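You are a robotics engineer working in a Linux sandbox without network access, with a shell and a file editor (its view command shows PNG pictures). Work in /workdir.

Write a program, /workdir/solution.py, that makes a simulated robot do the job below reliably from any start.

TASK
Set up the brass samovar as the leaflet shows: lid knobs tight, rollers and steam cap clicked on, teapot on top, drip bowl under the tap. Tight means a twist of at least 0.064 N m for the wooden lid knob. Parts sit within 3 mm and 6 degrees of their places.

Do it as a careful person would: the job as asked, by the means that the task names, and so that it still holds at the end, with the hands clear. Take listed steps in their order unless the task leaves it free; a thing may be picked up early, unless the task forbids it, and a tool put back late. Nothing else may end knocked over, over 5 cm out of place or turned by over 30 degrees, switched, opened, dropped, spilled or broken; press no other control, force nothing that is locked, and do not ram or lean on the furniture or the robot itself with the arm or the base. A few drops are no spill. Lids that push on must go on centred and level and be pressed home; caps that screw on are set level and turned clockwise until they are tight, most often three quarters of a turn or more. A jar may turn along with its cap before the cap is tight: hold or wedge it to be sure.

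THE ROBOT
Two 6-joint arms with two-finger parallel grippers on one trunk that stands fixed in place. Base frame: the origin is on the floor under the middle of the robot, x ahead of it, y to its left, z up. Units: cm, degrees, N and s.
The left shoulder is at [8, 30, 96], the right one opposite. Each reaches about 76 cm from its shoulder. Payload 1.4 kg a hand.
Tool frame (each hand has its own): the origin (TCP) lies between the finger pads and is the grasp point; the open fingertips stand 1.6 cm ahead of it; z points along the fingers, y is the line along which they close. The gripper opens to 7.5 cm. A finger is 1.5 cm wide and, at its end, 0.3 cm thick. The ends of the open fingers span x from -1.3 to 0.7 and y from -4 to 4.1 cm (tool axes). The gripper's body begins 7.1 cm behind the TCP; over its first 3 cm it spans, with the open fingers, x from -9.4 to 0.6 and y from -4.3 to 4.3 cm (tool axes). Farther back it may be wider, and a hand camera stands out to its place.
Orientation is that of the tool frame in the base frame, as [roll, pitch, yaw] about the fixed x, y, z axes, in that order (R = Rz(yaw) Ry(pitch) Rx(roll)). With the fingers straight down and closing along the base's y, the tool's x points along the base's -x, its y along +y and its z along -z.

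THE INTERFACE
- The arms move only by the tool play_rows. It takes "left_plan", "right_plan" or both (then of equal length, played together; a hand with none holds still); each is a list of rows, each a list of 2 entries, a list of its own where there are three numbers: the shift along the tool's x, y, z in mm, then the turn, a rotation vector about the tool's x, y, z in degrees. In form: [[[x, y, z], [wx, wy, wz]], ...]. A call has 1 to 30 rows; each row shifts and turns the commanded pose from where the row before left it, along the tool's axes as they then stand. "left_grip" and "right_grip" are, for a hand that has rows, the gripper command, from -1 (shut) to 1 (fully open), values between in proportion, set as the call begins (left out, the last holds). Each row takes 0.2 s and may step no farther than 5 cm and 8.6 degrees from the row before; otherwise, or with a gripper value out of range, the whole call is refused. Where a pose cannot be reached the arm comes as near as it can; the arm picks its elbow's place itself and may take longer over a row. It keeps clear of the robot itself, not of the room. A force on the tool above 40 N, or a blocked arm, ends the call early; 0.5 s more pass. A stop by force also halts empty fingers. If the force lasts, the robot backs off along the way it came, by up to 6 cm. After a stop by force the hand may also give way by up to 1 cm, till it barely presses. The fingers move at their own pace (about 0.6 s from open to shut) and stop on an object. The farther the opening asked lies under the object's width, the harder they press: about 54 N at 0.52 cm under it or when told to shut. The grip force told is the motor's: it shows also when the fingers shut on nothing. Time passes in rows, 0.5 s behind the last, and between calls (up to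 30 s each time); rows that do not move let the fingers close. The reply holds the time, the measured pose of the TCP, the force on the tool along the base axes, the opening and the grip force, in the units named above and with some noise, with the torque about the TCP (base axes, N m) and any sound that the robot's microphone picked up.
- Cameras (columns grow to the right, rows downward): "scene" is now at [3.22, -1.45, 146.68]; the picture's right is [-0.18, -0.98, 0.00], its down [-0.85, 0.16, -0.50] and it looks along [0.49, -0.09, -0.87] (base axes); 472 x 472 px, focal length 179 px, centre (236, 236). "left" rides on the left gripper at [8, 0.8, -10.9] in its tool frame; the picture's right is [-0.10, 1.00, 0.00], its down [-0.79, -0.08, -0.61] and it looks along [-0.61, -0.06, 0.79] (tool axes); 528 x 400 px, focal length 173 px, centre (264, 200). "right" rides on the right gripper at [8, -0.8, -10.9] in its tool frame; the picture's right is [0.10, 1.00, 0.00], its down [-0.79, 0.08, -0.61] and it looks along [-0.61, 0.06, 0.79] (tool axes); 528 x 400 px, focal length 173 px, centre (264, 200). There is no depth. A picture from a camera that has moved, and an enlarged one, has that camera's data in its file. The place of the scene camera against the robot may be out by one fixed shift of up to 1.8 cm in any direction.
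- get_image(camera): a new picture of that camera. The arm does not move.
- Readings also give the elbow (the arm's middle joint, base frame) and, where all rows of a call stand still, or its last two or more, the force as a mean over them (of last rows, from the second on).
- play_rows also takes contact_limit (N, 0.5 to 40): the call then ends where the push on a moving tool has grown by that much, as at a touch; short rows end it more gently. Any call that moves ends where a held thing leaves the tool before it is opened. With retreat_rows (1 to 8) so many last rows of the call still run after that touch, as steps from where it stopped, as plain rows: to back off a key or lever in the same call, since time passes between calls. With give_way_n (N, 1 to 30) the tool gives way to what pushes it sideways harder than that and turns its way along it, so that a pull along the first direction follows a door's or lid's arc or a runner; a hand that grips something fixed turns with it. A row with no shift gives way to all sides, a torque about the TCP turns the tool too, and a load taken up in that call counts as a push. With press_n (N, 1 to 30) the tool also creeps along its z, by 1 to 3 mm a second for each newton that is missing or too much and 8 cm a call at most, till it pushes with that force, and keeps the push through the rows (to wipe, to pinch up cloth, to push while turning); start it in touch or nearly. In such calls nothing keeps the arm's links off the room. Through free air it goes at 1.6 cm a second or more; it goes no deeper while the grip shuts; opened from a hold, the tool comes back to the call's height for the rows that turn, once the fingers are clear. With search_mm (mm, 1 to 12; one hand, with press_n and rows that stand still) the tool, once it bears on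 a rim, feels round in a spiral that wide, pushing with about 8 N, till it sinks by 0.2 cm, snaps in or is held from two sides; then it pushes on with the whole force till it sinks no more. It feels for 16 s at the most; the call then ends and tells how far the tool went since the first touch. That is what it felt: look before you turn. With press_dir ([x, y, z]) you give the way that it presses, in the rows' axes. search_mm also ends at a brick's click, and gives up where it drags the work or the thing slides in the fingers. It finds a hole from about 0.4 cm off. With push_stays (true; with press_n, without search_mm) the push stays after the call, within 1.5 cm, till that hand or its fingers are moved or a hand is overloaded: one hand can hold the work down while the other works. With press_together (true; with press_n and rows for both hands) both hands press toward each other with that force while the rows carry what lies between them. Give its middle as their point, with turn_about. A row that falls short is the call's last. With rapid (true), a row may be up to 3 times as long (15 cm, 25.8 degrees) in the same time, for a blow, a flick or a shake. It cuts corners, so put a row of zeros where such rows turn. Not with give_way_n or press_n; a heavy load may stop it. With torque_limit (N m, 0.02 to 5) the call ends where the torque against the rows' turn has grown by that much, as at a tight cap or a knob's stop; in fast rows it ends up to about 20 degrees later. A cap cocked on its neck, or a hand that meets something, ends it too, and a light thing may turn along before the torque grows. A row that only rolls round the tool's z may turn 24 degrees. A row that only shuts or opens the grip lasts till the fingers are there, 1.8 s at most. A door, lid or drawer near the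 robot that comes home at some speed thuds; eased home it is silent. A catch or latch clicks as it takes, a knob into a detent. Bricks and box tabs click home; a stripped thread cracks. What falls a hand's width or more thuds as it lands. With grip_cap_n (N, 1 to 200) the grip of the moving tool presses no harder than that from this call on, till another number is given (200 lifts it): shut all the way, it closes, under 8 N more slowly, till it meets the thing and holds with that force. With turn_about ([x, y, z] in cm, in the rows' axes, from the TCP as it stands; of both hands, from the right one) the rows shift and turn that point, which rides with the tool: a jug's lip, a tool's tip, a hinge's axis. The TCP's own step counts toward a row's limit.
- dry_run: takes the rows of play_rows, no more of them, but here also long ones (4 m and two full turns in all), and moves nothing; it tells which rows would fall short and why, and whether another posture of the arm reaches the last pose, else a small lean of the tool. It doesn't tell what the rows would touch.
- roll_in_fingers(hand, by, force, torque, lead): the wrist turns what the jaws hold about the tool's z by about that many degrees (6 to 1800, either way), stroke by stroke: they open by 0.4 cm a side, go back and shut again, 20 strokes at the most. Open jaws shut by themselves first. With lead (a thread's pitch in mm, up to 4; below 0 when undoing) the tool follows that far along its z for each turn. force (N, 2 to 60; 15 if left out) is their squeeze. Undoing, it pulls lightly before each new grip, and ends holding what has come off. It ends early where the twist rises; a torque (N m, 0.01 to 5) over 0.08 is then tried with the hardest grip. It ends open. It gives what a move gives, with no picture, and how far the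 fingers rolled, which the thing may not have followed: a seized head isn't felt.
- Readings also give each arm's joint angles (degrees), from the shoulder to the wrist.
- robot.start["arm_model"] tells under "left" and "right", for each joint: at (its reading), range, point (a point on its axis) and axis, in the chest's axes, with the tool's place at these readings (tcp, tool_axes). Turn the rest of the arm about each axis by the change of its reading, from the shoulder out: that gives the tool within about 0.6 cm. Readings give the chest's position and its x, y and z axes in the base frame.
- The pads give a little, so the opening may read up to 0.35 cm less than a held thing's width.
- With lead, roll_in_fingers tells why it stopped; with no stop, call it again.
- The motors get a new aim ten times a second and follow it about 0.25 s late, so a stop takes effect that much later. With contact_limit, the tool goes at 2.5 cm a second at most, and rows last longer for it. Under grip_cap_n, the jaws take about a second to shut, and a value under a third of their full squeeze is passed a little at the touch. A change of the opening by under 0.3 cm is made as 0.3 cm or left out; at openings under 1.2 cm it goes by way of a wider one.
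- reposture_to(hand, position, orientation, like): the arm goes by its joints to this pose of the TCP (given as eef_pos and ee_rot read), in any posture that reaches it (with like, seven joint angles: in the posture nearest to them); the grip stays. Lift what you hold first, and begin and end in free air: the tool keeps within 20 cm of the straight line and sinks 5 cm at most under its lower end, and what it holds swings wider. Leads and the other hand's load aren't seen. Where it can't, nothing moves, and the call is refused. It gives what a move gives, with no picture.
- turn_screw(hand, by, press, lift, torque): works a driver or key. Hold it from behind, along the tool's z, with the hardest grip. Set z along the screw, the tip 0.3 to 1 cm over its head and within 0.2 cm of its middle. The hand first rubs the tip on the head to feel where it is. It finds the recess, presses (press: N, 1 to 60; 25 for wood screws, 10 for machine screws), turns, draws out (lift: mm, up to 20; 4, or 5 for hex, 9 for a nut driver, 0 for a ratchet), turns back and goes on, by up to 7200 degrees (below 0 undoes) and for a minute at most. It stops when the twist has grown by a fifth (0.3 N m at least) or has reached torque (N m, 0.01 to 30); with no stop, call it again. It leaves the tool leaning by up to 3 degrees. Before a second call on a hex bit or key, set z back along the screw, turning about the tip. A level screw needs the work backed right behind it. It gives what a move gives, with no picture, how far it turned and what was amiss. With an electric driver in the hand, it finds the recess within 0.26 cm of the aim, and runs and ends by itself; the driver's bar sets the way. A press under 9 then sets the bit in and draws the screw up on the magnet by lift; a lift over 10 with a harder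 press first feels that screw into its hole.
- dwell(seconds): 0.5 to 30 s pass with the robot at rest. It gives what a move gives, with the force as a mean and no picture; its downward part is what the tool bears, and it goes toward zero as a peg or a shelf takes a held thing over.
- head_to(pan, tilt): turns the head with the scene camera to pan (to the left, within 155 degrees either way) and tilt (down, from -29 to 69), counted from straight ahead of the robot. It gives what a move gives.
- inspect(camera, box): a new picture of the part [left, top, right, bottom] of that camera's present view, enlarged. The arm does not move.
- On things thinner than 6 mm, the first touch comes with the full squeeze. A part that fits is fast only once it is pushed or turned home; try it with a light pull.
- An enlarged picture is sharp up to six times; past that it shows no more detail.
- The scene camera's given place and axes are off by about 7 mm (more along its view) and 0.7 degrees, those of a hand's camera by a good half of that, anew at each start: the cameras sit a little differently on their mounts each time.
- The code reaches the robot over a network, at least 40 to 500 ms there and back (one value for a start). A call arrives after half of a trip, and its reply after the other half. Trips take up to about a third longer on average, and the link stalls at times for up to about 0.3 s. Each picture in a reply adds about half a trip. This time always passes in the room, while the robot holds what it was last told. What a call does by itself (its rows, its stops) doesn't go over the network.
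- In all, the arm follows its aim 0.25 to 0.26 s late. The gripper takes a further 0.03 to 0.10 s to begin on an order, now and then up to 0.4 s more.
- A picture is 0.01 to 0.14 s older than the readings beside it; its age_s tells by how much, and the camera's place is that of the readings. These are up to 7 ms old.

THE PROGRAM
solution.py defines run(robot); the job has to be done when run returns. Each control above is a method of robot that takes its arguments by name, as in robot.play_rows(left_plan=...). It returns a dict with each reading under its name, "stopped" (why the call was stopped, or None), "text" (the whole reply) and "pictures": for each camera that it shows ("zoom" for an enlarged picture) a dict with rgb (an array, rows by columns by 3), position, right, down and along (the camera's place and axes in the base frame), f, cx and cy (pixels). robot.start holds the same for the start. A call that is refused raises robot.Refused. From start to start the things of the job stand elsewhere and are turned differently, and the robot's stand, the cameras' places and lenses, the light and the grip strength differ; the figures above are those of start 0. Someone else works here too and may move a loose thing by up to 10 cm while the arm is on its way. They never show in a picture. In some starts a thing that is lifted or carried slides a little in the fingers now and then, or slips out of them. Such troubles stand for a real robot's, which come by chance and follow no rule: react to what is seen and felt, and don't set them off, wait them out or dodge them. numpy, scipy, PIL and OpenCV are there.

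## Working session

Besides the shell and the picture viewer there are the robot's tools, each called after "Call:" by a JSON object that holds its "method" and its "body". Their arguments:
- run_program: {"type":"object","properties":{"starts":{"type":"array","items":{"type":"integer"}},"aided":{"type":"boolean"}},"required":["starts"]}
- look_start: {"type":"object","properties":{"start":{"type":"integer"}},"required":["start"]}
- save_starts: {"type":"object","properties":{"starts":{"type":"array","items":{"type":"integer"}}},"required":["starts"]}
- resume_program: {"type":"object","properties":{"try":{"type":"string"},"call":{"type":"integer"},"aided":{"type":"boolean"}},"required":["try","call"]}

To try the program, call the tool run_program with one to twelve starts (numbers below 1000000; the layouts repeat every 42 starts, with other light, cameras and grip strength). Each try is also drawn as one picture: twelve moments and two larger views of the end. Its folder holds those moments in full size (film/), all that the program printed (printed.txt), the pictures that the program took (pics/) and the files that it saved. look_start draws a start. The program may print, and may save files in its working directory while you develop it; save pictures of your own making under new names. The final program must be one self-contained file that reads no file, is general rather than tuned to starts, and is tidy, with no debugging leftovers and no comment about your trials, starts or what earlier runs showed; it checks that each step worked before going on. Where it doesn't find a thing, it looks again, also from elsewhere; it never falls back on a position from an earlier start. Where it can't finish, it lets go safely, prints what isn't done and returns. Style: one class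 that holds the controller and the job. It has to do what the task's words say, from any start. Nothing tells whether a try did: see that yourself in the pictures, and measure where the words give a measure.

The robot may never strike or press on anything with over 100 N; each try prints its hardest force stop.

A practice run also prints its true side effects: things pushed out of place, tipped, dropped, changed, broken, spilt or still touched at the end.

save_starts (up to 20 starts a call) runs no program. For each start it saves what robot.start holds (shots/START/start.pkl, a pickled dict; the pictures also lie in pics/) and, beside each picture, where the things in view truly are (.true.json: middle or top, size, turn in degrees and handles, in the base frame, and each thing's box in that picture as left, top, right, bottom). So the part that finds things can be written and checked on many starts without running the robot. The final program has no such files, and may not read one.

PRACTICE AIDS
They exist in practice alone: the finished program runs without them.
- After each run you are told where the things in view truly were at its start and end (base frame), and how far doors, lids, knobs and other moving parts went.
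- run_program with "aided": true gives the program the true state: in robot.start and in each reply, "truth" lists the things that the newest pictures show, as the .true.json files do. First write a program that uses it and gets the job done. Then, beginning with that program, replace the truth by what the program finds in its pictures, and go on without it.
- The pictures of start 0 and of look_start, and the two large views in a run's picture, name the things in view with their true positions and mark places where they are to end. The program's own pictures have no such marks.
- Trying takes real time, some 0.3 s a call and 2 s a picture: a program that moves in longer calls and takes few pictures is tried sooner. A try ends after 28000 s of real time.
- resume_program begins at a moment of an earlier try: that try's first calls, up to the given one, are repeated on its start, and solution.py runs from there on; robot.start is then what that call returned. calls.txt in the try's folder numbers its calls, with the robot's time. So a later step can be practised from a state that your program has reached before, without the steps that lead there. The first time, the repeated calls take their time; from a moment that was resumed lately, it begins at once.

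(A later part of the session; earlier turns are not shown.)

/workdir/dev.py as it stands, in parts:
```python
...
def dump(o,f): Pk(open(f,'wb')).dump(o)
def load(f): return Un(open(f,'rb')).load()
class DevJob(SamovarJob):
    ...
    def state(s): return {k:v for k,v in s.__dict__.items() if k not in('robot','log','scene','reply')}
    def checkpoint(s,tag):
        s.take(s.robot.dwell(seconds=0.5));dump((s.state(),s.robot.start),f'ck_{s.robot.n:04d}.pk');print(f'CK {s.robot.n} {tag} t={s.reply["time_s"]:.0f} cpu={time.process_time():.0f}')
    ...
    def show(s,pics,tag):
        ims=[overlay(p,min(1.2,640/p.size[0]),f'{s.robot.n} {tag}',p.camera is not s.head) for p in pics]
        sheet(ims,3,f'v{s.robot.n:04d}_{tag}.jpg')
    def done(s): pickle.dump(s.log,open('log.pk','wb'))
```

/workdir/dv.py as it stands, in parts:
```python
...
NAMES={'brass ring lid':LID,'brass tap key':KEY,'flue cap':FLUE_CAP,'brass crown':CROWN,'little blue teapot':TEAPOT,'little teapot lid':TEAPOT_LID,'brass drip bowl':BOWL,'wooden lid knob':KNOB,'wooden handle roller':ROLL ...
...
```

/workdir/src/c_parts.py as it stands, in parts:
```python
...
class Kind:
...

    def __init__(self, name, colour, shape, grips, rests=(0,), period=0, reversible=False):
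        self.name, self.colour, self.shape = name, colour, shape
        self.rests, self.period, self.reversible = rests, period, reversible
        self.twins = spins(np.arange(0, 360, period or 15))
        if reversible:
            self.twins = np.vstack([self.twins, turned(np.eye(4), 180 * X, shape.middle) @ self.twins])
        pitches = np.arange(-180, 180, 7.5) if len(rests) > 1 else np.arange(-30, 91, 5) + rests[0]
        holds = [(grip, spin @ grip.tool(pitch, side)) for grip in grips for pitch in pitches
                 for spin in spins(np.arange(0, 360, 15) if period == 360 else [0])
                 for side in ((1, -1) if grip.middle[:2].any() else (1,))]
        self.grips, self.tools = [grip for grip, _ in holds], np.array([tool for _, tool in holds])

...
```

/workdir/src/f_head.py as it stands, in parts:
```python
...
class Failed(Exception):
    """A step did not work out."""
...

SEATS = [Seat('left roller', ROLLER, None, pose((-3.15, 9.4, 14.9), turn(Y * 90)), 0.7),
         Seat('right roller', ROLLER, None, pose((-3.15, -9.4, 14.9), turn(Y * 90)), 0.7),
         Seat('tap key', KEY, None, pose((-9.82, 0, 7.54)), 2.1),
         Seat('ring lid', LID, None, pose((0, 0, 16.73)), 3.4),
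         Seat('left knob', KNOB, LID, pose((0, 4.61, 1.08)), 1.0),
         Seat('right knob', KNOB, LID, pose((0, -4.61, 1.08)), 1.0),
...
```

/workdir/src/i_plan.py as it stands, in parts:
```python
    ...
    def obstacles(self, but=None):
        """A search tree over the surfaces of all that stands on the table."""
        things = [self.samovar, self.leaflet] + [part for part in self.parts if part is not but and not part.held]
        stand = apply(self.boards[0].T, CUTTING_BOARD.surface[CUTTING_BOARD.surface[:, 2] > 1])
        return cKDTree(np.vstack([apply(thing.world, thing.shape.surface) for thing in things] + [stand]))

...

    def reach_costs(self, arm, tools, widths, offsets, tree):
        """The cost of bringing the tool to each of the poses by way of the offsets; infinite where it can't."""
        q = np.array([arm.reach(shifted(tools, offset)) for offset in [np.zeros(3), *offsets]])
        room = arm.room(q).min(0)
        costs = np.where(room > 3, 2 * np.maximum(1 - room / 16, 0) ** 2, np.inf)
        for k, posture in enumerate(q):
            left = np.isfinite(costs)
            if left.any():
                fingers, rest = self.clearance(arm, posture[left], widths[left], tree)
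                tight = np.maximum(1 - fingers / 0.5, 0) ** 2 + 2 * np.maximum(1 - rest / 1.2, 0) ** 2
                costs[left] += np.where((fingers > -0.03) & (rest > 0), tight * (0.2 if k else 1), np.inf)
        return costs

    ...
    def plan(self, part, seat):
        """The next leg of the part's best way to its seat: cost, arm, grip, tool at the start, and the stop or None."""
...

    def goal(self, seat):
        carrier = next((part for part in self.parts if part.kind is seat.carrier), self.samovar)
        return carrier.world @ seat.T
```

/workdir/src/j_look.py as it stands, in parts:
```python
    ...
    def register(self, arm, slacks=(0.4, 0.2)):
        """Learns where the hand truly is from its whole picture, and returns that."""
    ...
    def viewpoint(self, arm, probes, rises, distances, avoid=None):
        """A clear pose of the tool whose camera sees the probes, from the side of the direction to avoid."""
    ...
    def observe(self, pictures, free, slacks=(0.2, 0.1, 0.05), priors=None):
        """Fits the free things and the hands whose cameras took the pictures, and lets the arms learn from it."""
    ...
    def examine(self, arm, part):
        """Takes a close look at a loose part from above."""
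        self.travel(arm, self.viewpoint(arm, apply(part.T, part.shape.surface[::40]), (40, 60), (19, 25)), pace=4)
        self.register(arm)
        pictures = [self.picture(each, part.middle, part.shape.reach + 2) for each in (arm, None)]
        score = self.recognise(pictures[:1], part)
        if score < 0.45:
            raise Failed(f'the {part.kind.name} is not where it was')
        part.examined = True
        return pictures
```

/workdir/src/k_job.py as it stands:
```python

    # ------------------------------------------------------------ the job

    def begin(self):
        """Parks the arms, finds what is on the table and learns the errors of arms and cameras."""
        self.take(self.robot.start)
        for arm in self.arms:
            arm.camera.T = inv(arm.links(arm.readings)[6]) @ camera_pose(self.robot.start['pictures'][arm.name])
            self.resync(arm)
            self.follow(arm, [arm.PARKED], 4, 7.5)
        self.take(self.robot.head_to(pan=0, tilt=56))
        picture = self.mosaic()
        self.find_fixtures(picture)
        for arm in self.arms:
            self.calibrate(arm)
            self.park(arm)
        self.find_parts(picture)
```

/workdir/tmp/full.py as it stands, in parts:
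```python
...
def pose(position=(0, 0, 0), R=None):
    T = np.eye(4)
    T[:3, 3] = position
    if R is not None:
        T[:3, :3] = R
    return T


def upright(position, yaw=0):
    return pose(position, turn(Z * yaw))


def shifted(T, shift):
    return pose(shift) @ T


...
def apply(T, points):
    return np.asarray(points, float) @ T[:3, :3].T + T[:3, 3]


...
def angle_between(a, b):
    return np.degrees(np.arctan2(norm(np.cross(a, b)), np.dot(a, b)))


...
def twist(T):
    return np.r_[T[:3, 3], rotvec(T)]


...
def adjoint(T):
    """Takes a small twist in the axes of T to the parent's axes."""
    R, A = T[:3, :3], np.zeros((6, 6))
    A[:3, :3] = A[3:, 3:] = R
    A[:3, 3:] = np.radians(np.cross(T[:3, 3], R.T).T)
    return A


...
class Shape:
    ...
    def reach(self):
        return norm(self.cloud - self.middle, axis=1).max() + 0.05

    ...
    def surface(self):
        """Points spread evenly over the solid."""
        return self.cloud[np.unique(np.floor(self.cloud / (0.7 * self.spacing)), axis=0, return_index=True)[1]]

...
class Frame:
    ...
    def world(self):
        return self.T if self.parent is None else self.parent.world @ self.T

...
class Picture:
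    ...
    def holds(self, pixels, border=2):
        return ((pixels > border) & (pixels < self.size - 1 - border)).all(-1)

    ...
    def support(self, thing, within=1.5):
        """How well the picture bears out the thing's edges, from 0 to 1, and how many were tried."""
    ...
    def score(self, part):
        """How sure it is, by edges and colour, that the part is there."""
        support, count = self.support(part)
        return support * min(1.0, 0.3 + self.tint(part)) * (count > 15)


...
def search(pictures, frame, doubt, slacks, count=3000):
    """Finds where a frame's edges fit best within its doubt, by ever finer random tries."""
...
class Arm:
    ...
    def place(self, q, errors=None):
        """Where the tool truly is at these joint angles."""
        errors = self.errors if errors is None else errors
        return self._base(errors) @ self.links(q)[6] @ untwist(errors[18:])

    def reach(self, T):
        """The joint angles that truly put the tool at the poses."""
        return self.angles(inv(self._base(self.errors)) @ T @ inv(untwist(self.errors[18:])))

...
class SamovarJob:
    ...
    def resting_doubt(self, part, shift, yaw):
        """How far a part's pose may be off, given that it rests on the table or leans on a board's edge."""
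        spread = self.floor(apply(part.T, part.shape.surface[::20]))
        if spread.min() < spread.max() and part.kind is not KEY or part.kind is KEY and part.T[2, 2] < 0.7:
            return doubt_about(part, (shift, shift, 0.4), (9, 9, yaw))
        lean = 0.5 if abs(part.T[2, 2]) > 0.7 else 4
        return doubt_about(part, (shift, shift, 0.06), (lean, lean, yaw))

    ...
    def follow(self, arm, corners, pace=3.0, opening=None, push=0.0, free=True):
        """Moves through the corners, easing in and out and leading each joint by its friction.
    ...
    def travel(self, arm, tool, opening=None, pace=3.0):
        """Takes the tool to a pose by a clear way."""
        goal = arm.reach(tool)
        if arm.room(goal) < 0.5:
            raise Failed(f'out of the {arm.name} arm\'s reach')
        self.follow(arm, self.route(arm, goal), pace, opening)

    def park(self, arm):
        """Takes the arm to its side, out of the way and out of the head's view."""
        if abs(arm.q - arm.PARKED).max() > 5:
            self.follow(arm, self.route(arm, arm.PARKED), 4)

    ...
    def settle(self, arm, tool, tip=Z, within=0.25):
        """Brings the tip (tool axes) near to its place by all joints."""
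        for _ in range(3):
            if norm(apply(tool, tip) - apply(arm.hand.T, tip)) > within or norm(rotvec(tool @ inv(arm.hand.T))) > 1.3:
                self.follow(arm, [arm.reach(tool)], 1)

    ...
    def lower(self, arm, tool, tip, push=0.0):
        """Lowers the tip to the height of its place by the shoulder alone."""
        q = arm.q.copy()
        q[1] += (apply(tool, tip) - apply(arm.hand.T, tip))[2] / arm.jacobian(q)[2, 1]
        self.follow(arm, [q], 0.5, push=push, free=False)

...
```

View /workdir/tmp/a.png

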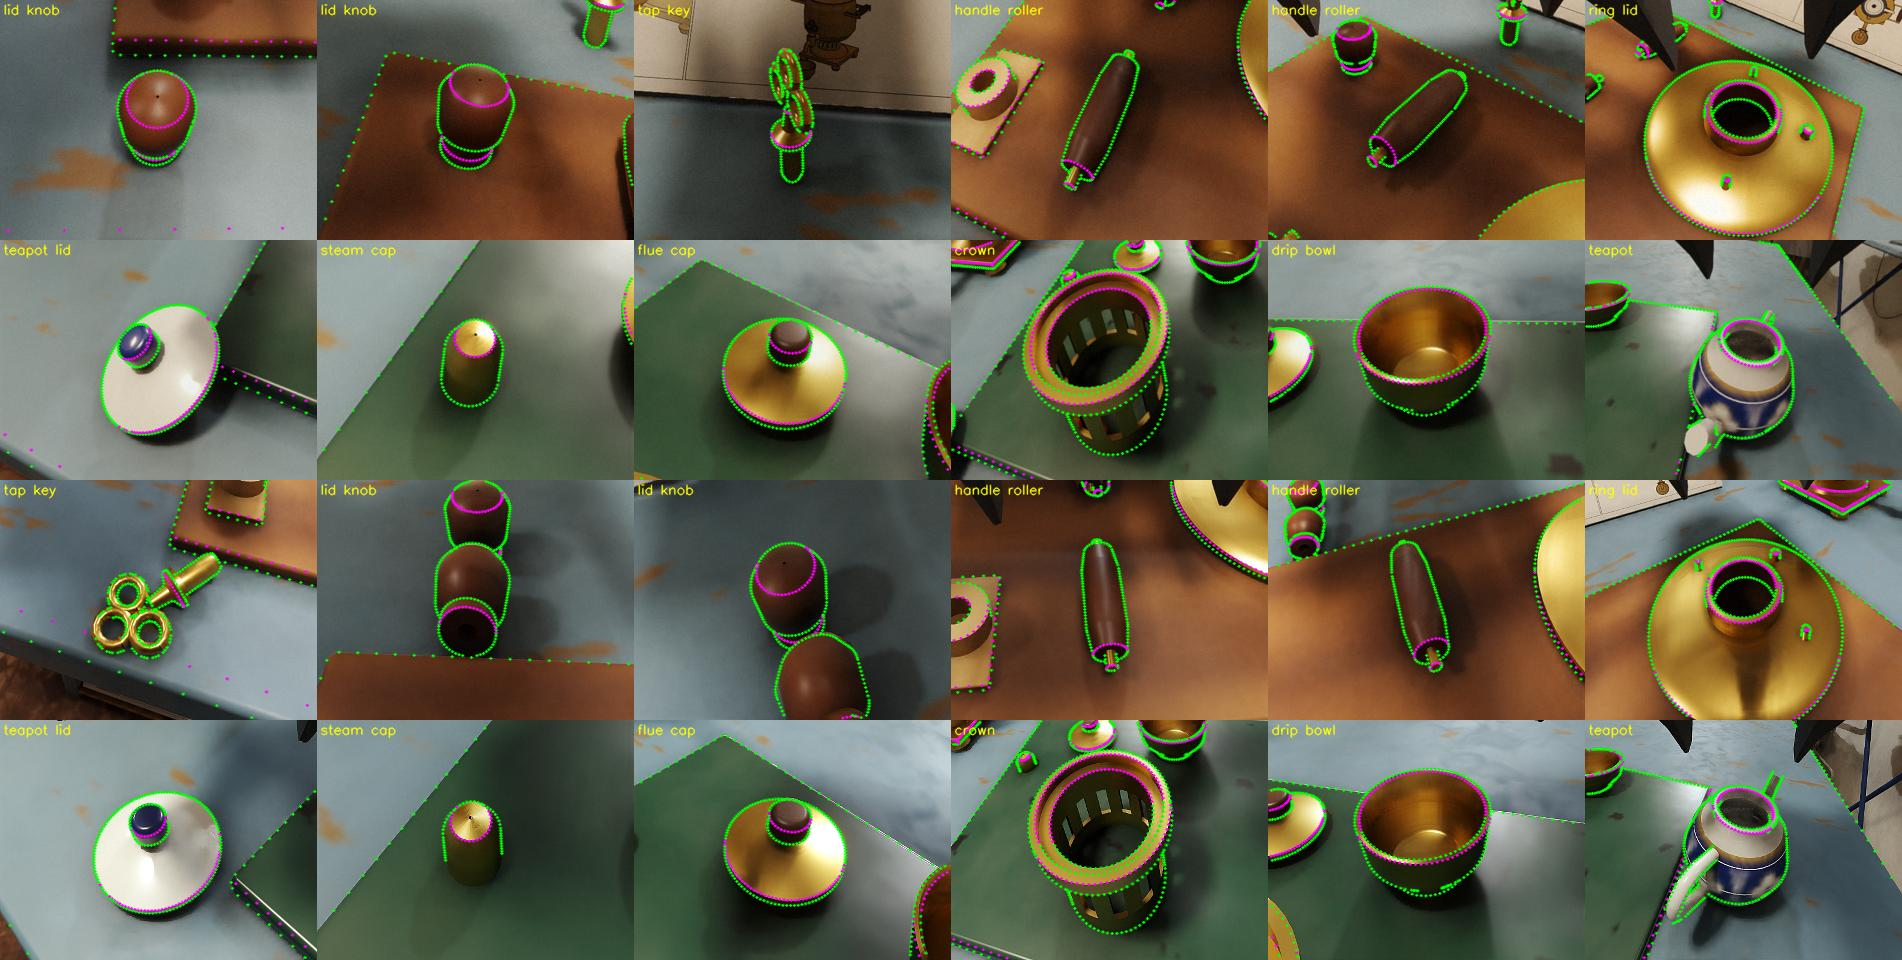

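```bash
cd /workdir; python3 - <<'E'
s=open('/workdir/src/k_job.py').read()
s='''
    # ------------------------------------------------------------ handling parts

    def sight(self, arm, part):
        """Fits a loose part and the hand near it to a new picture."""
        picture = self.picture(arm, part.middle, part.shape.reach + 1.5)
        view, start = picture.cut(part.middle, 2 * part.shape.reach + 3, [part]), part.T
        search([view], part, self.resting_doubt(part, 0.25, 3), (0.15, 0.08), 800)
        doubt = self.resting_doubt(part, 0.3, 4)
        self.observe([picture], {part: doubt}, (0.12, 0.08, 0.05), {part: start})
        if view.score(part) < 0.22:
            raise Failed(f'the {part.kind.name} is not where it was')
        return picture

    def pick(self, arm, part, grip, tool):
        """Takes a loose part and lifts it."""
        hold = inv(part.T) @ tool
        self.park(self.other(arm))
        self.travel(arm, shifted(tool, LIFT * Z), grip.opening)
        self.register(arm)
        self.sight(arm, part)
        self.settle(arm, shifted(part.T @ hold, 2 * Z))
        self.sight(arm, part)
        self.follow(arm, [arm.reach(shifted(part.T @ hold, 0.1 * Z))], 0.8)
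        self.settle(arm, part.T @ hold, within=0.18)
        self.grip(arm, 0)
        if abs(arm.width - grip.width) > 0.5 or arm.width < 0.05:
            self.grip(arm, grip.opening)
            self.follow(arm, [arm.reach(shifted(arm.hand.T, LIFT * Z))], 1.5)
            raise Failed(f'the fingers missed the {part.kind.name}')
        part.T, part.parent, part.held = inv(arm.hand.T) @ part.T, arm.hand, True
        part.T[1, 3] -= apply(part.T, grip.middle)[1]
        arm.held, arm.load, arm.hold = part, part.kind.weight, grip
        self.follow(arm, [arm.reach(shifted(arm.hand.T, LIFT * Z))], 1.5)
        self.check_hold(arm)

    def hold_doubt(self, arm, scale=1.0):
        """How far a held part's pose may be off: it slides on the pads and swings between them."""
        A = inv(adjoint(arm.held.T)) @ adjoint(pose(Z * arm.hold.depth))
        return A @ np.diag((scale * np.array([0.2, 0.06, 0.2, 3, 5, 3])) ** 2) @ A.T

    def check_hold(self, arm):
        """Sees how the part lies in the fingers."""
        part = arm.held
        if abs(arm.width - arm.hold.width) > 0.6 or arm.width < 0.05:
            raise Failed(f'the {part.kind.name} has slipped out')
        picture, start = self.picture(arm, part.middle, part.shape.reach + 1), part.T
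        view = picture.cut(part.middle, 2 * part.shape.reach + 3, [part])
        search([view], part, self.hold_doubt(arm), (0.2, 0.12, 0.06), 1500)
        fit([view], {part: self.hold_doubt(arm)}, (0.1, 0.05), {part: start})
        return view

    def release(self, arm, away):
        """Lets go of the held part and backs off."""
        part = arm.held
        self.grip(arm, arm.hold.opening)
        part.T, part.parent, part.held = part.world, None, False
        arm.held, arm.load = None, 0.0
        self.follow(arm, [arm.reach(shifted(arm.hand.T, offset)) for offset in away], 1.5)

    def put_down(self, arm, stop):
        """Stands the held part on the table for a new grip."""
        part = arm.held
        stop = self.best_twin(arm, stop, [LIFT * Z]) 
        self.travel(arm, shifted(stop, LIFT * Z) @ inv(part.T))
        self.register(arm)
        self.check_hold(arm)
        tip = apply(part.T, part.shape.middle)
        self.settle(arm, shifted(stop, 0.6 * Z) @ inv(part.T), tip)
        self.lower(arm, shifted(stop, -0.1 * Z) @ inv(part.T), tip, 1)
        self.release(arm, [LIFT * Z])
        part.T = shifted(stop, (part.middle - apply(stop, part.shape.middle)) * [1, 1, 0])
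        self.sight(arm, part)

    def best_twin(self, arm, T, offsets):
        """Of the poses that look like T, the one to which the arm best brings what it holds."""
        part = arm.held
        tools = T @ part.kind.twins @ inv(part.T)
        costs = self.reach_costs(arm, tools, np.full(len(tools), arm.hold.opening), offsets, self.obstacles(), 0.3)
        costs += 0.5 * (1 + tools[:, 2, 2]) + tools[:, 2, 1] ** 2
        if not np.isfinite(costs.min()):
            raise Failed(f'the {part.kind.name} lies badly in the fingers')
        return T @ part.kind.twins[costs.argmin()]

    def watch(self, arm, seat):
        """Measures the held part against its seat, from its own hand and from the other."""
        part, carrier = arm.held, self.carrier(seat)
        focus = (part.middle + apply(self.goal(seat), part.shape.middle)) / 2
        pictures = [self.picture(each, focus, part.shape.reach + 2.5) for each in (arm, self.other(arm))]
        free = {part: self.hold_doubt(arm, 0.7)}
        if carrier is not self.samovar:
            free[carrier] = [0.05, 0.05, 0.03, 0.3, 0.3, 1]
        self.observe(pictures, free)
        return pictures

    def present(self, arm, seat):
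        """Brings the held part before its seat, and the other hand to look on. Returns the seat's chosen twin."""
        part, other = arm.held, self.other(arm)
        way = seat.way @ self.samovar.T[:3, :3].T
        goal = self.best_twin(arm, self.goal(seat), way)
        self.travel(arm, shifted(goal, way[0]) @ inv(part.T))
        self.register(arm)
        self.check_hold(arm)
        probes = apply(part.world, part.shape.surface[::20])
        probes = np.vstack([probes, probes - way[0] + seat.depth * Z])
        self.travel(other, self.viewpoint(other, probes, (8, 35), (20, 32), part.middle - arm.camera.world[:3, 3]), pace=4)
        self.register(other)
        twin = inv(self.goal(seat)) @ goal
        self.watch(arm, seat)
        return twin

    def seat_tool(self, arm, seat, twin, height):
        return shifted(self.goal(seat) @ twin, height * Z) @ inv(arm.held.T)

    def seat_offset(self, part, seat):
        """How far the part's lead is from its place."""
        return apply(part.world, part.kind.lead) - apply(self.goal(seat), part.kind.lead)
'''+s
open('/workdir/src/k_job.py','w').write(s)
s=open('/workdir/src/i_plan.py').read()
s=s.replace('''    def goal(self, seat):
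        carrier = next((part for part in self.parts if part.kind is seat.carrier), self.samovar)
        return carrier.world @ seat.T
''','''    def carrier(self, seat):
        return next((part for part in self.parts if part.kind is seat.carrier), self.samovar)

    def goal(self, seat):
        return self.carrier(seat).world @ seat.T
''').replace("[3 * Z]","[LIFT * Z]").replace("offsets, tree):\n        \"\"\"The cost","offsets, tree, leeway=0.0):\n        \"\"\"The cost").replace("(fingers > -0.03) & (rest > 0)","(fingers > -0.03 - leeway) & (rest > -leeway)")
open('/workdir/src/i_plan.py','w').write(s)
s=open('/workdir/src/f_head.py').read()
s=s.replace("SEATS = [","LIFT = 4.0\nSEATS = [")
open('/workdir/src/f_head.py','w').write(s)
s=open('/workdir/src/c_parts.py').read()
s=s.replace("period=0, reversible=False):\n        self.name, self.colour, self.shape = name, colour, shape\n","period=0, reversible=False, weight=0.0):\n        self.name, self.colour, self.shape, self.weight = name, colour, shape, weight\n        self.lead = shape.middle if reversible else np.zeros(3)\n")
open('/workdir/src/c_parts.py','w').write(s)
s=open('/workdir/dev.py').read()
s+='''    def sight(s,arm,part):
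        T=part.middle
        p=super().sight(arm,part);s.show([p],'sight');print(f'  {s.robot.n} sight {p.score(part):.2f} moved',part.middle-T);return p
    def check_hold(s,arm):
        T=arm.held.T.copy();v=super().check_hold(arm);s.show([v],'hold');print(f'  {s.robot.n} hold {v.score(arm.held):.2f} w{arm.width}',twist(arm.held.T@inv(T)),'bias',arm.bias);return v
    def watch(s,arm,seat):
        o=s.seat_offset(arm.held,seat);P=super().watch(arm,seat);s.show(P,'watch')
        dump((s.state(),[(dict(rgb=q.rgb,f=q.f,cx=q.centre[0]+.5,cy=q.centre[1]+.5,cast=q.cast),q.camera,q.things,q.screens) for q in P]),f'w_{s.robot.n:04d}.pk')
        print(f'  {s.robot.n} watch',[round(p.support(arm.held)[0],2) for p in P],o,'->',s.seat_offset(arm.held,seat),'tilt',round(angle_between(arm.held.world[:3,2],s.goal(seat)[:3,2]),1),s.tr(arm.held));return P
    def tr(s,part):
        T=s.robot.truth
        if not T:return ''
        T=T['things'] if isinstance(T,dict) else T
        S=[t for t in T if 'charcoal' in t['name']];c=[t for t in T if NAMES.get(t['name']) is part.kind]
        if S:s.S=upright(S[0]['centre'],S[0]['yaw']+90)@pose((3.4,0,-10.3))
        if not c or not hasattr(s,'S'):return ''
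        m=apply(inv(s.samovar.T),part.middle);t=min(c,key=lambda t:norm(apply(inv(s.S),t['centre'])-m))
        return f"true {apply(inv(s.S),t['centre'])} y{t['yaw']} t{t['tilt']} mine {m}"
    def feel(s,arm,seat,tag=''):
        r=s.reply;snd=[l for l in r['text'].split('\\n') if 'sound' in l.lower() or 'click' in l.lower()]
        print(f'  {s.robot.n} {tag}',s.seat_offset(arm.held,seat),'F',r[arm.name+'_contact_force'],'w',arm.width,snd)
    def fetch(s,seat):
        c=[p for p in s.parts if p.kind is seat.kind and not p.set];part=min(c,key=lambda p:s.plan(p,seat)[0]) if len(c)>1 else c[0]
        for leg in range(4):
            cost,arm,grip,tool,stop=s.plan(part,seat)
            if not part.examined:
                s.park(s.other(arm));s.examine(arm,part);cost,arm,grip,tool,stop=s.plan(part,seat)
            print(seat.name,'plan',round(cost,2),arm.name,'tilt',round(angle_between(tool[:3,2],-Z)),'stop' if stop is not None else '')
            s.pick(arm,part,grip,tool)
            if stop is None:return arm
            s.put_down(arm,stop)
'''
open('/workdir/dev.py','w').write(s)
s=open('/workdir/src/j_look.py').read()
s=s.replace("score < 0.45:\n            raise Failed(f'the {part","score < 0.25:\n            raise Failed(f'the {part")
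open('/workdir/src/j_look.py','w').write(s)
E
cat > solution.py <<'E'
import sys;sys.path.insert(0,'/workdir')
from dev import *
def run(robot):
    J=DevJob(robot)
    try:
        J.begin();J.checkpoint('begin');seat=SEATS[0]
        arm=J.fetch(seat);twin=J.present(arm,seat);part=arm.held;tip=apply(part.T,part.kind.lead)
        J.settle(arm,J.seat_tool(arm,seat,twin,seat.depth+.45),tip);J.watch(arm,seat)
        print('aim',J.aim(arm,J.seat_tool(arm,seat,twin,seat.depth),tip,.06));J.watch(arm,seat);J.twin=twin;J.checkpoint('aimed')
        J.lower(arm,J.seat_tool(arm,seat,twin,0),tip,1);J.feel(arm,seat);J.watch(arm,seat)
        for F in (3,6,10,14,18,22,26):
            J.follow(arm,[arm.q],1.5,push=F,free=False);J.feel(arm,seat,F)
            if F in(10,26):J.watch(arm,seat)
        print(J.reply['text'][-300:],J.reply.keys())
        J.follow(arm,[arm.q],1.5,push=0,free=False);J.watch(arm,seat)
        J.release(arm,[LIFT*Z]);J.show([J.picture(a,part.middle,5) for a in J.arms],'end');print(J.tr(part))
    except Exception: traceback.print_exc(file=sys.stdout)
    J.done()
E
python3 -c "import dv"
```

```text
(no output)
```

Call:
{"method": "run_program", "body": {"starts": [0], "aided": true}}

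```text
start 0: the program ran to its end; ended at 139 s after 82 calls; force stops 0; side effects: samovar grip2 is still touched; picture: runs/012_start0/film.png
truly, at the start (base frame, cm): brass charcoal samovar middle [53.0, -8.0, 84.3], turned -90.0 degrees; brass ring lid middle [50.0, 13.3, 76.2], turned 20.0 degrees; brass tap key middle [62.8, 25.3, 77.0], turned -145.0 degrees; flue cap middle [53.9, -28.4, 76.2], turned 178.0 degrees; brass crown middle [42.7, -30.0, 78.0], turned 178.0 degrees; little blue teapot middle [46.1, -52.2, 77.5], turned -25.0 degrees; little teapot lid middle [37.2, -19.4, 75.9], turned -63.0 degrees; brass drip bowl middle [53.6, -36.2, 76.5], turned 178.0 degrees; wooden lid knob middle [54.7, 30.2, 76.2], turned 116.0 degrees; wooden handle roller middle [43.7, 24.7, 75.8], turned 90.0 degrees; wooden lid knob middle [35.8, 32.0, 75.2], turned -167.0 degrees; wooden handle roller middle [53.5, 24.7, 75.8], turned 90.0 degrees; small steam cap middle [50.0, -23.1, 75.7], turned 178.0 degrees; striped cutting board middle [48.5, 19.5, 75.3], turned 0.0 degrees; dark green enamel board middle [47.9, -34.8, 74.5], turned 178.0 degrees
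truly, at the end (base frame, cm): brass charcoal samovar middle [53.0, -8.0, 84.3], turned -90.0 degrees; brass ring lid middle [50.0, 13.3, 76.2], turned 20.0 degrees; brass tap key middle [62.8, 25.3, 77.0], turned -145.0 degrees; flue cap middle [53.9, -28.4, 76.2], turned 178.0 degrees; brass crown middle [42.7, -30.0, 78.0], turned 178.0 degrees; little teapot lid middle [37.2, -19.4, 75.9], turned -63.0 degrees; brass drip bowl middle [53.6, -36.2, 76.5], turned 178.0 degrees; wooden lid knob middle [54.7, 30.2, 76.2], turned 116.0 degrees; wooden handle roller middle [43.7, 24.7, 75.8], turned 90.0 degrees; wooden lid knob middle [35.8, 32.0, 75.2], turned -167.0 degrees; wooden handle roller middle [56.4, 1.3, 89.3], turned 93.0 degrees; small steam cap middle [50.0, -23.1, 75.7], turned 178.0 degrees; striped cutting board middle [48.5, 19.5, 75.3], turned 0.0 degrees; samovar leaflet middle [76.4, 20.0, 87.3], turned -90.0 degrees; dark green enamel board middle [47.9, -34.8, 74.5], turned 178.0 degrees
CK 29 begin t=56 cpu=16
left roller plan 0.25 left tilt 24 
  36 sight 0.46 moved [-0.05  0.06  0.04]
  40 sight 0.45 moved [-0.07  0.02  0.02]
  47 hold 0.33 w1.64 [-0.3  -0.02  0.29 -0.9   0.16 -1.9 ] bias [ 0.08 -0.41 -0.07  0.05 -0.1   0.06]
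  50 hold 0.41 w1.64 [-0.14 -0.01  0.3   0.5  -0.8  -0.01] bias [ 0.04  0.31 -0.75 -0.24 -0.13 -0.  ]
  55 watch [0.56, 0.58] [-0.47 -0.41  2.48] -> [-0.75 -0.33  2.65] tilt 3.1 true [-0.8  9.1 17.5] y93.0 t14 mine [-0.75  9.06 17.55]
  60 watch [0.63, 0.56] [-0.53 -0.32  1.21] -> [-0.64 -0.51  1.23] tilt 2.7 true [-0.7  8.9 16.1] y91.0 t15 mine [-0.64  8.88 16.13]
aim 0.25350008423325926
  68 watch [0.64, 0.54] [-0.1  -0.26  1.14] -> [-0.05 -0.22  1.07] tilt 2.6 true [-0.1  9.2 16. ] y92.0 t14 mine [-0.05  9.19 15.97]
CK 69 aimed t=120 cpu=22
  70  [-0.05 -0.18  0.52] F [-3.4, 2.8, 1.2] w 1.57 []
  72 watch [0.6, 0.51] [-0.05 -0.18  0.52] -> [-0.07 -0.16  0.6 ] tilt 3.1 true [-0.1  9.2 15.5] y92.0 t15 mine [-0.07  9.25 15.5 ]
  73 3 [-0.12 -0.2   0.63] F [4.2, -1.0, 3.9] w 1.57 []
  74 6 [-0.08 -0.07  0.47] F [-1.5, 0.9, 4.6] w 1.57 []
  75 10 [-0.19 -0.1   0.38] F [-1.2, 1.1, 9.9] w 1.57 []
  77 watch [0.41, 0.48] [-0.19 -0.1   0.38] -> [-0.06 -0.05  0.45] tilt 3.0 true [-0.1  9.3 15.5] y92.0 t15 mine [-0.05  9.35 15.35]
  78 14 [-0.2   0.01  0.22] F [-1.9, 1.3, 12.8] w 1.57 []
  79 18 [-0.24  0.06 -0.01] F [-0.1, 0.4, 16.4] w 1.57 []
  80 22 [-0.37  0.15 -0.37] F [1.4, -0.6, 22.4] w 1.57 []
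Traceback (most recent call last):
  File "solution.py", line 12, in run
    J.follow(arm,[arm.q],1.5,push=F,free=False);J.feel(arm,seat,F)
    ~~~~~~~~^^^^^^^^^^^^^^^^^^^^^^^^^^^^^^^^^^^
  File "/workdir/tmp/full.py", line 1072, in follow
    self.play(arm, commands + commands[-1:], opening)
    ~~~~~~~~~^^^^^^^^^^^^^^^^^^^^^^^^^^^^^^^^^^^^^^^^
  File "/workdir/dev.py", line 31, in play
    try: super().play(arm,commands,opening,**o)
         ~~~~~~~~~~~~^^^^^^^^^^^^^^^^^^^^^^^^^^
  File "/workdir/tmp/full.py", line 1052, in play
    raise Failed(f'the {arm.name} arm was stopped: {reason}')
dv.Failed: the left arm was stopped: stopped in row 6 (left hand): the arm was blocked; the commanded pose is now the measured one
```

```bash
cd /workdir; ls runs/012_start0 | tr '\n' ' '; cat > vw.py <<'E'
"""vw.py RUN patterns... : stack saved views into tmp/a.png"""
import sys,glob,os,numpy as np
from PIL import Image
fs=[f for p in sys.argv[2:] for f in sorted(glob.glob(f'/workdir/runs/{sys.argv[1]}/*{p}*.jpg'))]
ims=[Image.open(f) for f in fs];W=1900;x=y=h=0;pos=[]
for i in ims:
    if x+i.width>W:x=0;y+=h;h=0
    pos.append((x,y));x+=i.width;h=max(h,i.height)
M=Image.new('RGB',(max(p[0]+i.width for p,i in zip(pos,ims)),y+h))
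for p,i in zip(pos,ims):M.paste(i,p)
if os.path.exists('/workdir/tmp/a.png'):os.remove('/workdir/tmp/a.png')
M.save('/workdir/tmp/a.png');print([os.path.basename(f) for f in fs])
E
python3 vw.py 012_start0 0068 0047 0077 0040
```

```text
calls.txt ck_0029.pk ck_0069.pk film film.png log.pk pics printed.txt solution.py v0036_sight.jpg v0040_sight.jpg v0047_hold.jpg v0050_hold.jpg v0055_watch.jpg v0060_watch.jpg v0068_watch.jpg v0072_watch.jpg v0077_watch.jpg w_0055.pk w_0060.pk w_0068.pk w_0072.pk w_0077.pk ['v0068_watch.jpg', 'v0047_hold.jpg', 'v0077_watch.jpg', 'v0040_sight.jpg']
```

View /workdir/tmp/a.png

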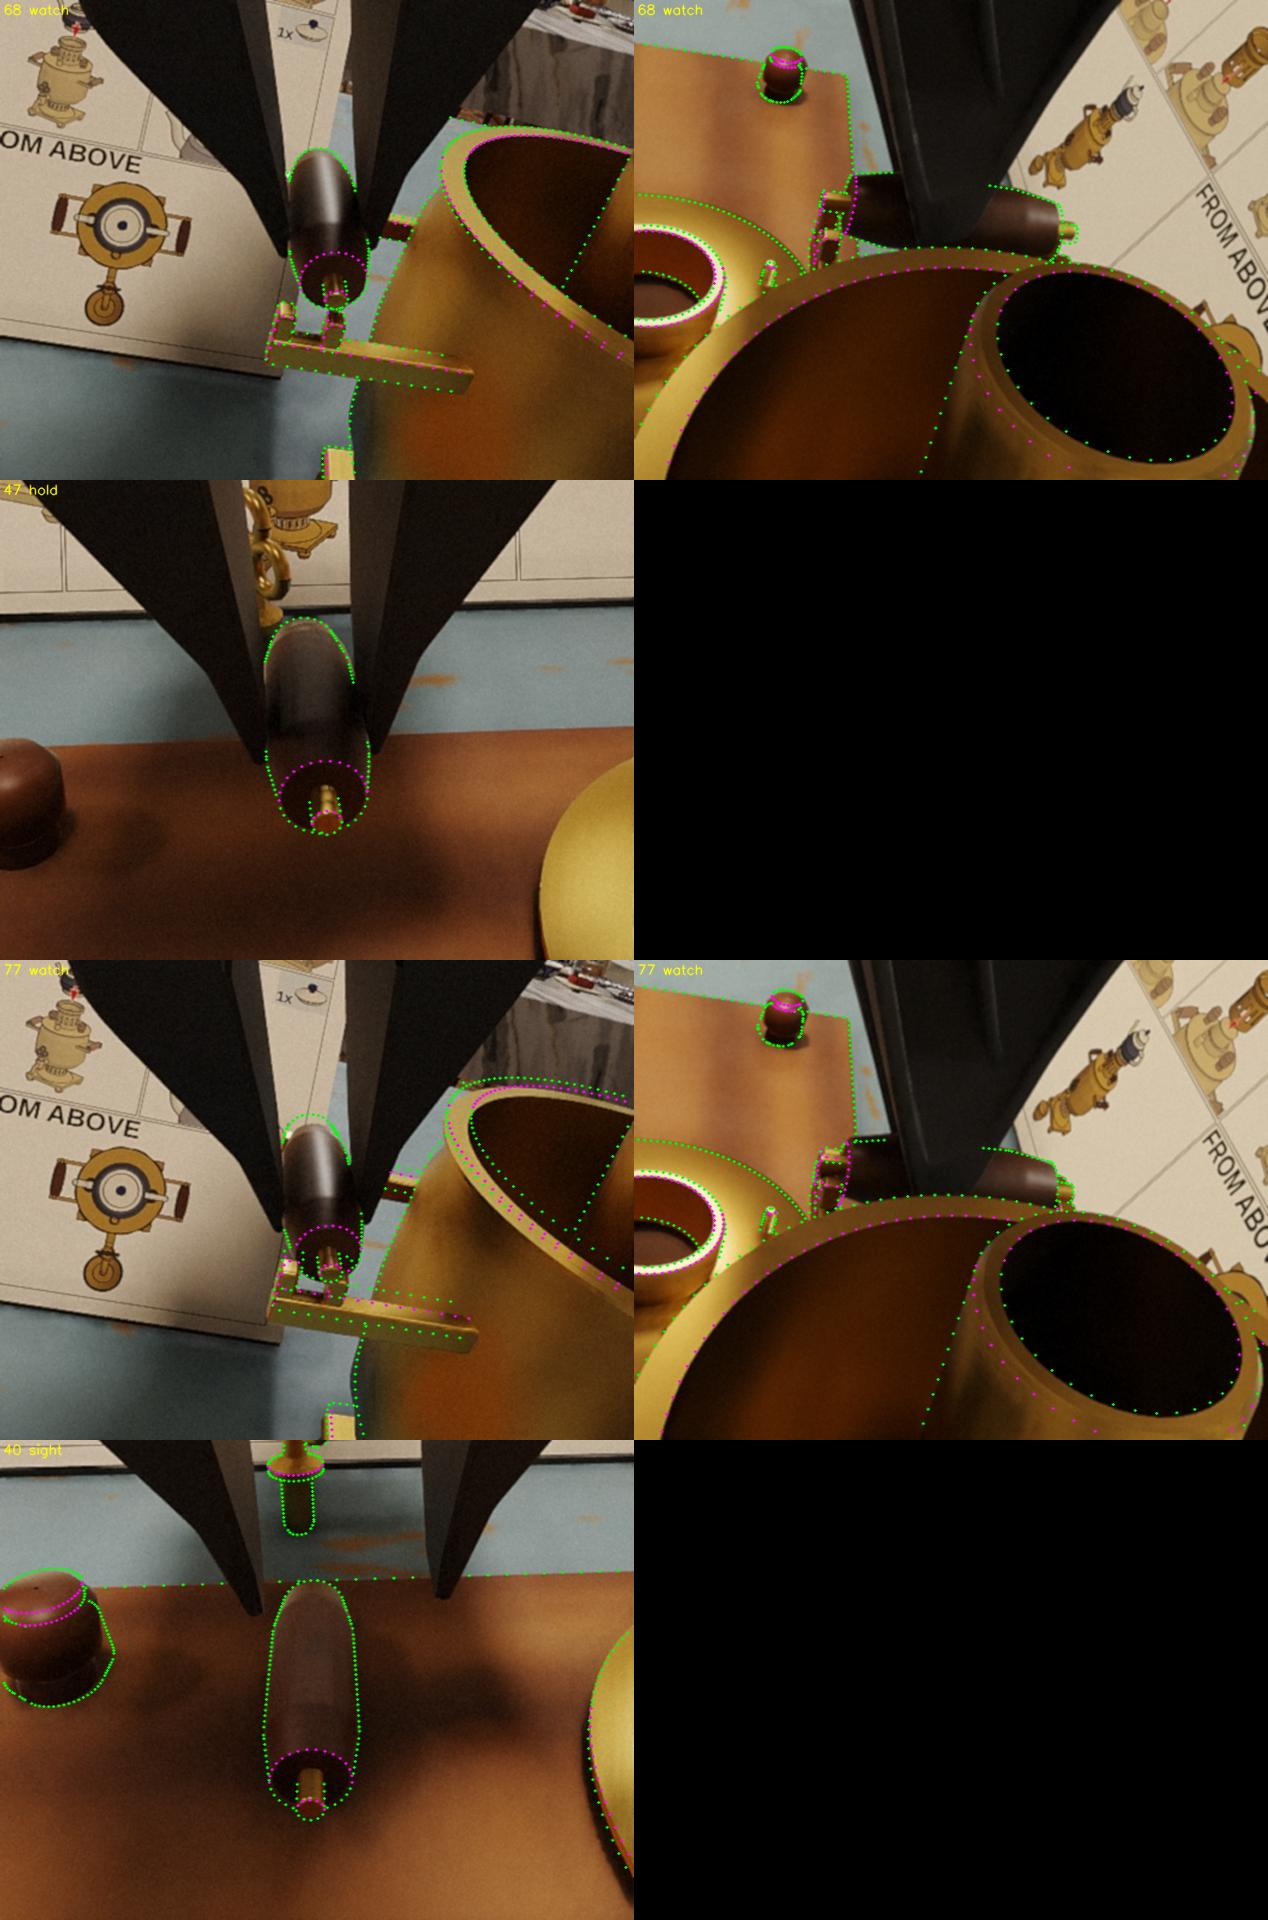

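```bash
cd /workdir; python3 - <<'E'
from dv import *
L=pickle.load(open('runs/012_start0/log.pk','rb'))
for l in L:
    if 48<=l['n']<=70 and l['h']=='left': print(l['n'],'c-r0',l['c']-l['r0'] if l['n']>49 else '','moved',l['r']-l['r0'] if l['n']>49 else '','c-r',l['c']-l['r'])
E
grep -n "^6[0-9]" runs/012_start0/calls.txt | cut -c1-250 | head -5
```

```text
48 c-r0  moved  c-r [ 0.19  1.3  -1.53  0.05 -0.62  0.25]
56 c-r0 [-0.55 -0.41  3.12 -4.14 -1.15 -1.36] moved [-0.3   0.04  2.12 -3.01 -0.41 -0.61] c-r [-0.26 -0.44  1.   -1.13 -0.74 -0.75]
57 c-r0 [ 0.01 -0.48  2.01 -1.32 -0.77 -0.98] moved [ 0.03 -0.38  1.8  -1.33 -0.3  -0.67] c-r [-0.02 -0.1   0.21  0.01 -0.47 -0.31]
58 c-r0 [ 0.01  1.42 -1.21  1.72  0.49  0.56] moved [ 0.04  0.33 -0.54  0.82  0.12  0.16] c-r [-0.03  1.09 -0.67  0.9   0.37  0.4 ]
61 c-r0 [ 0.01  0.4  -0.12 -0.44  1.78 -0.04] moved [-0.01  0.24 -0.51  0.11  0.72 -0.07] c-r [ 0.01  0.17  0.4  -0.55  1.06  0.02]
62 c-r0 [ 0.01  0.4  -0.12  0.67  1.57 -0.04] moved [ 0.03 -0.12  0.16  0.26  0.94  0.04] c-r [-0.02  0.53 -0.27  0.41  0.63 -0.08]
63 c-r0 [ 0.01  0.4  -0.12 -0.8  -0.26 -0.04] moved [ 0.07  0.02 -0.03 -0.39 -0.08 -0.02] c-r [-0.06  0.39 -0.09 -0.41 -0.17 -0.02]
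64 c-r0 [ 0.01  0.4  -0.12  0.63  0.88 -0.04] moved [-0.05  0.29 -0.63  0.93  0.17 -0.03] c-r [ 0.05  0.12  0.52 -0.3   0.71 -0.02]
65 c-r0 [ 0.01  0.4  -0.12 -1.47 -0.34 -0.04] moved [ 0.02  0.1  -0.1  -1.24 -0.05  0.01] c-r [-0.01  0.3  -0.02 -0.23 -0.3  -0.06]
66 c-r0 [ 0.01  0.4  -0.12  1.49 -0.29 -0.04] moved [ 0.03  0.15  0.04  0.35  0.07 -0.04] c-r [-0.02  0.26 -0.15  1.14 -0.36 -0.  ]
70 c-r0 [ 0.01  2.3   0.12  0.91  0.31 -0.11] moved [-0.03  0.57  0.04 -0.12  0.   -0.  ] c-r [ 0.03  1.73  0.09  1.03  0.3  -0.11]
60:60 108.9 s inspect
61:61 110.8 s play_rows
62:62 112.3 s play_rows
63:63 113.8 s play_rows
64:64 115.4 s play_rows
```

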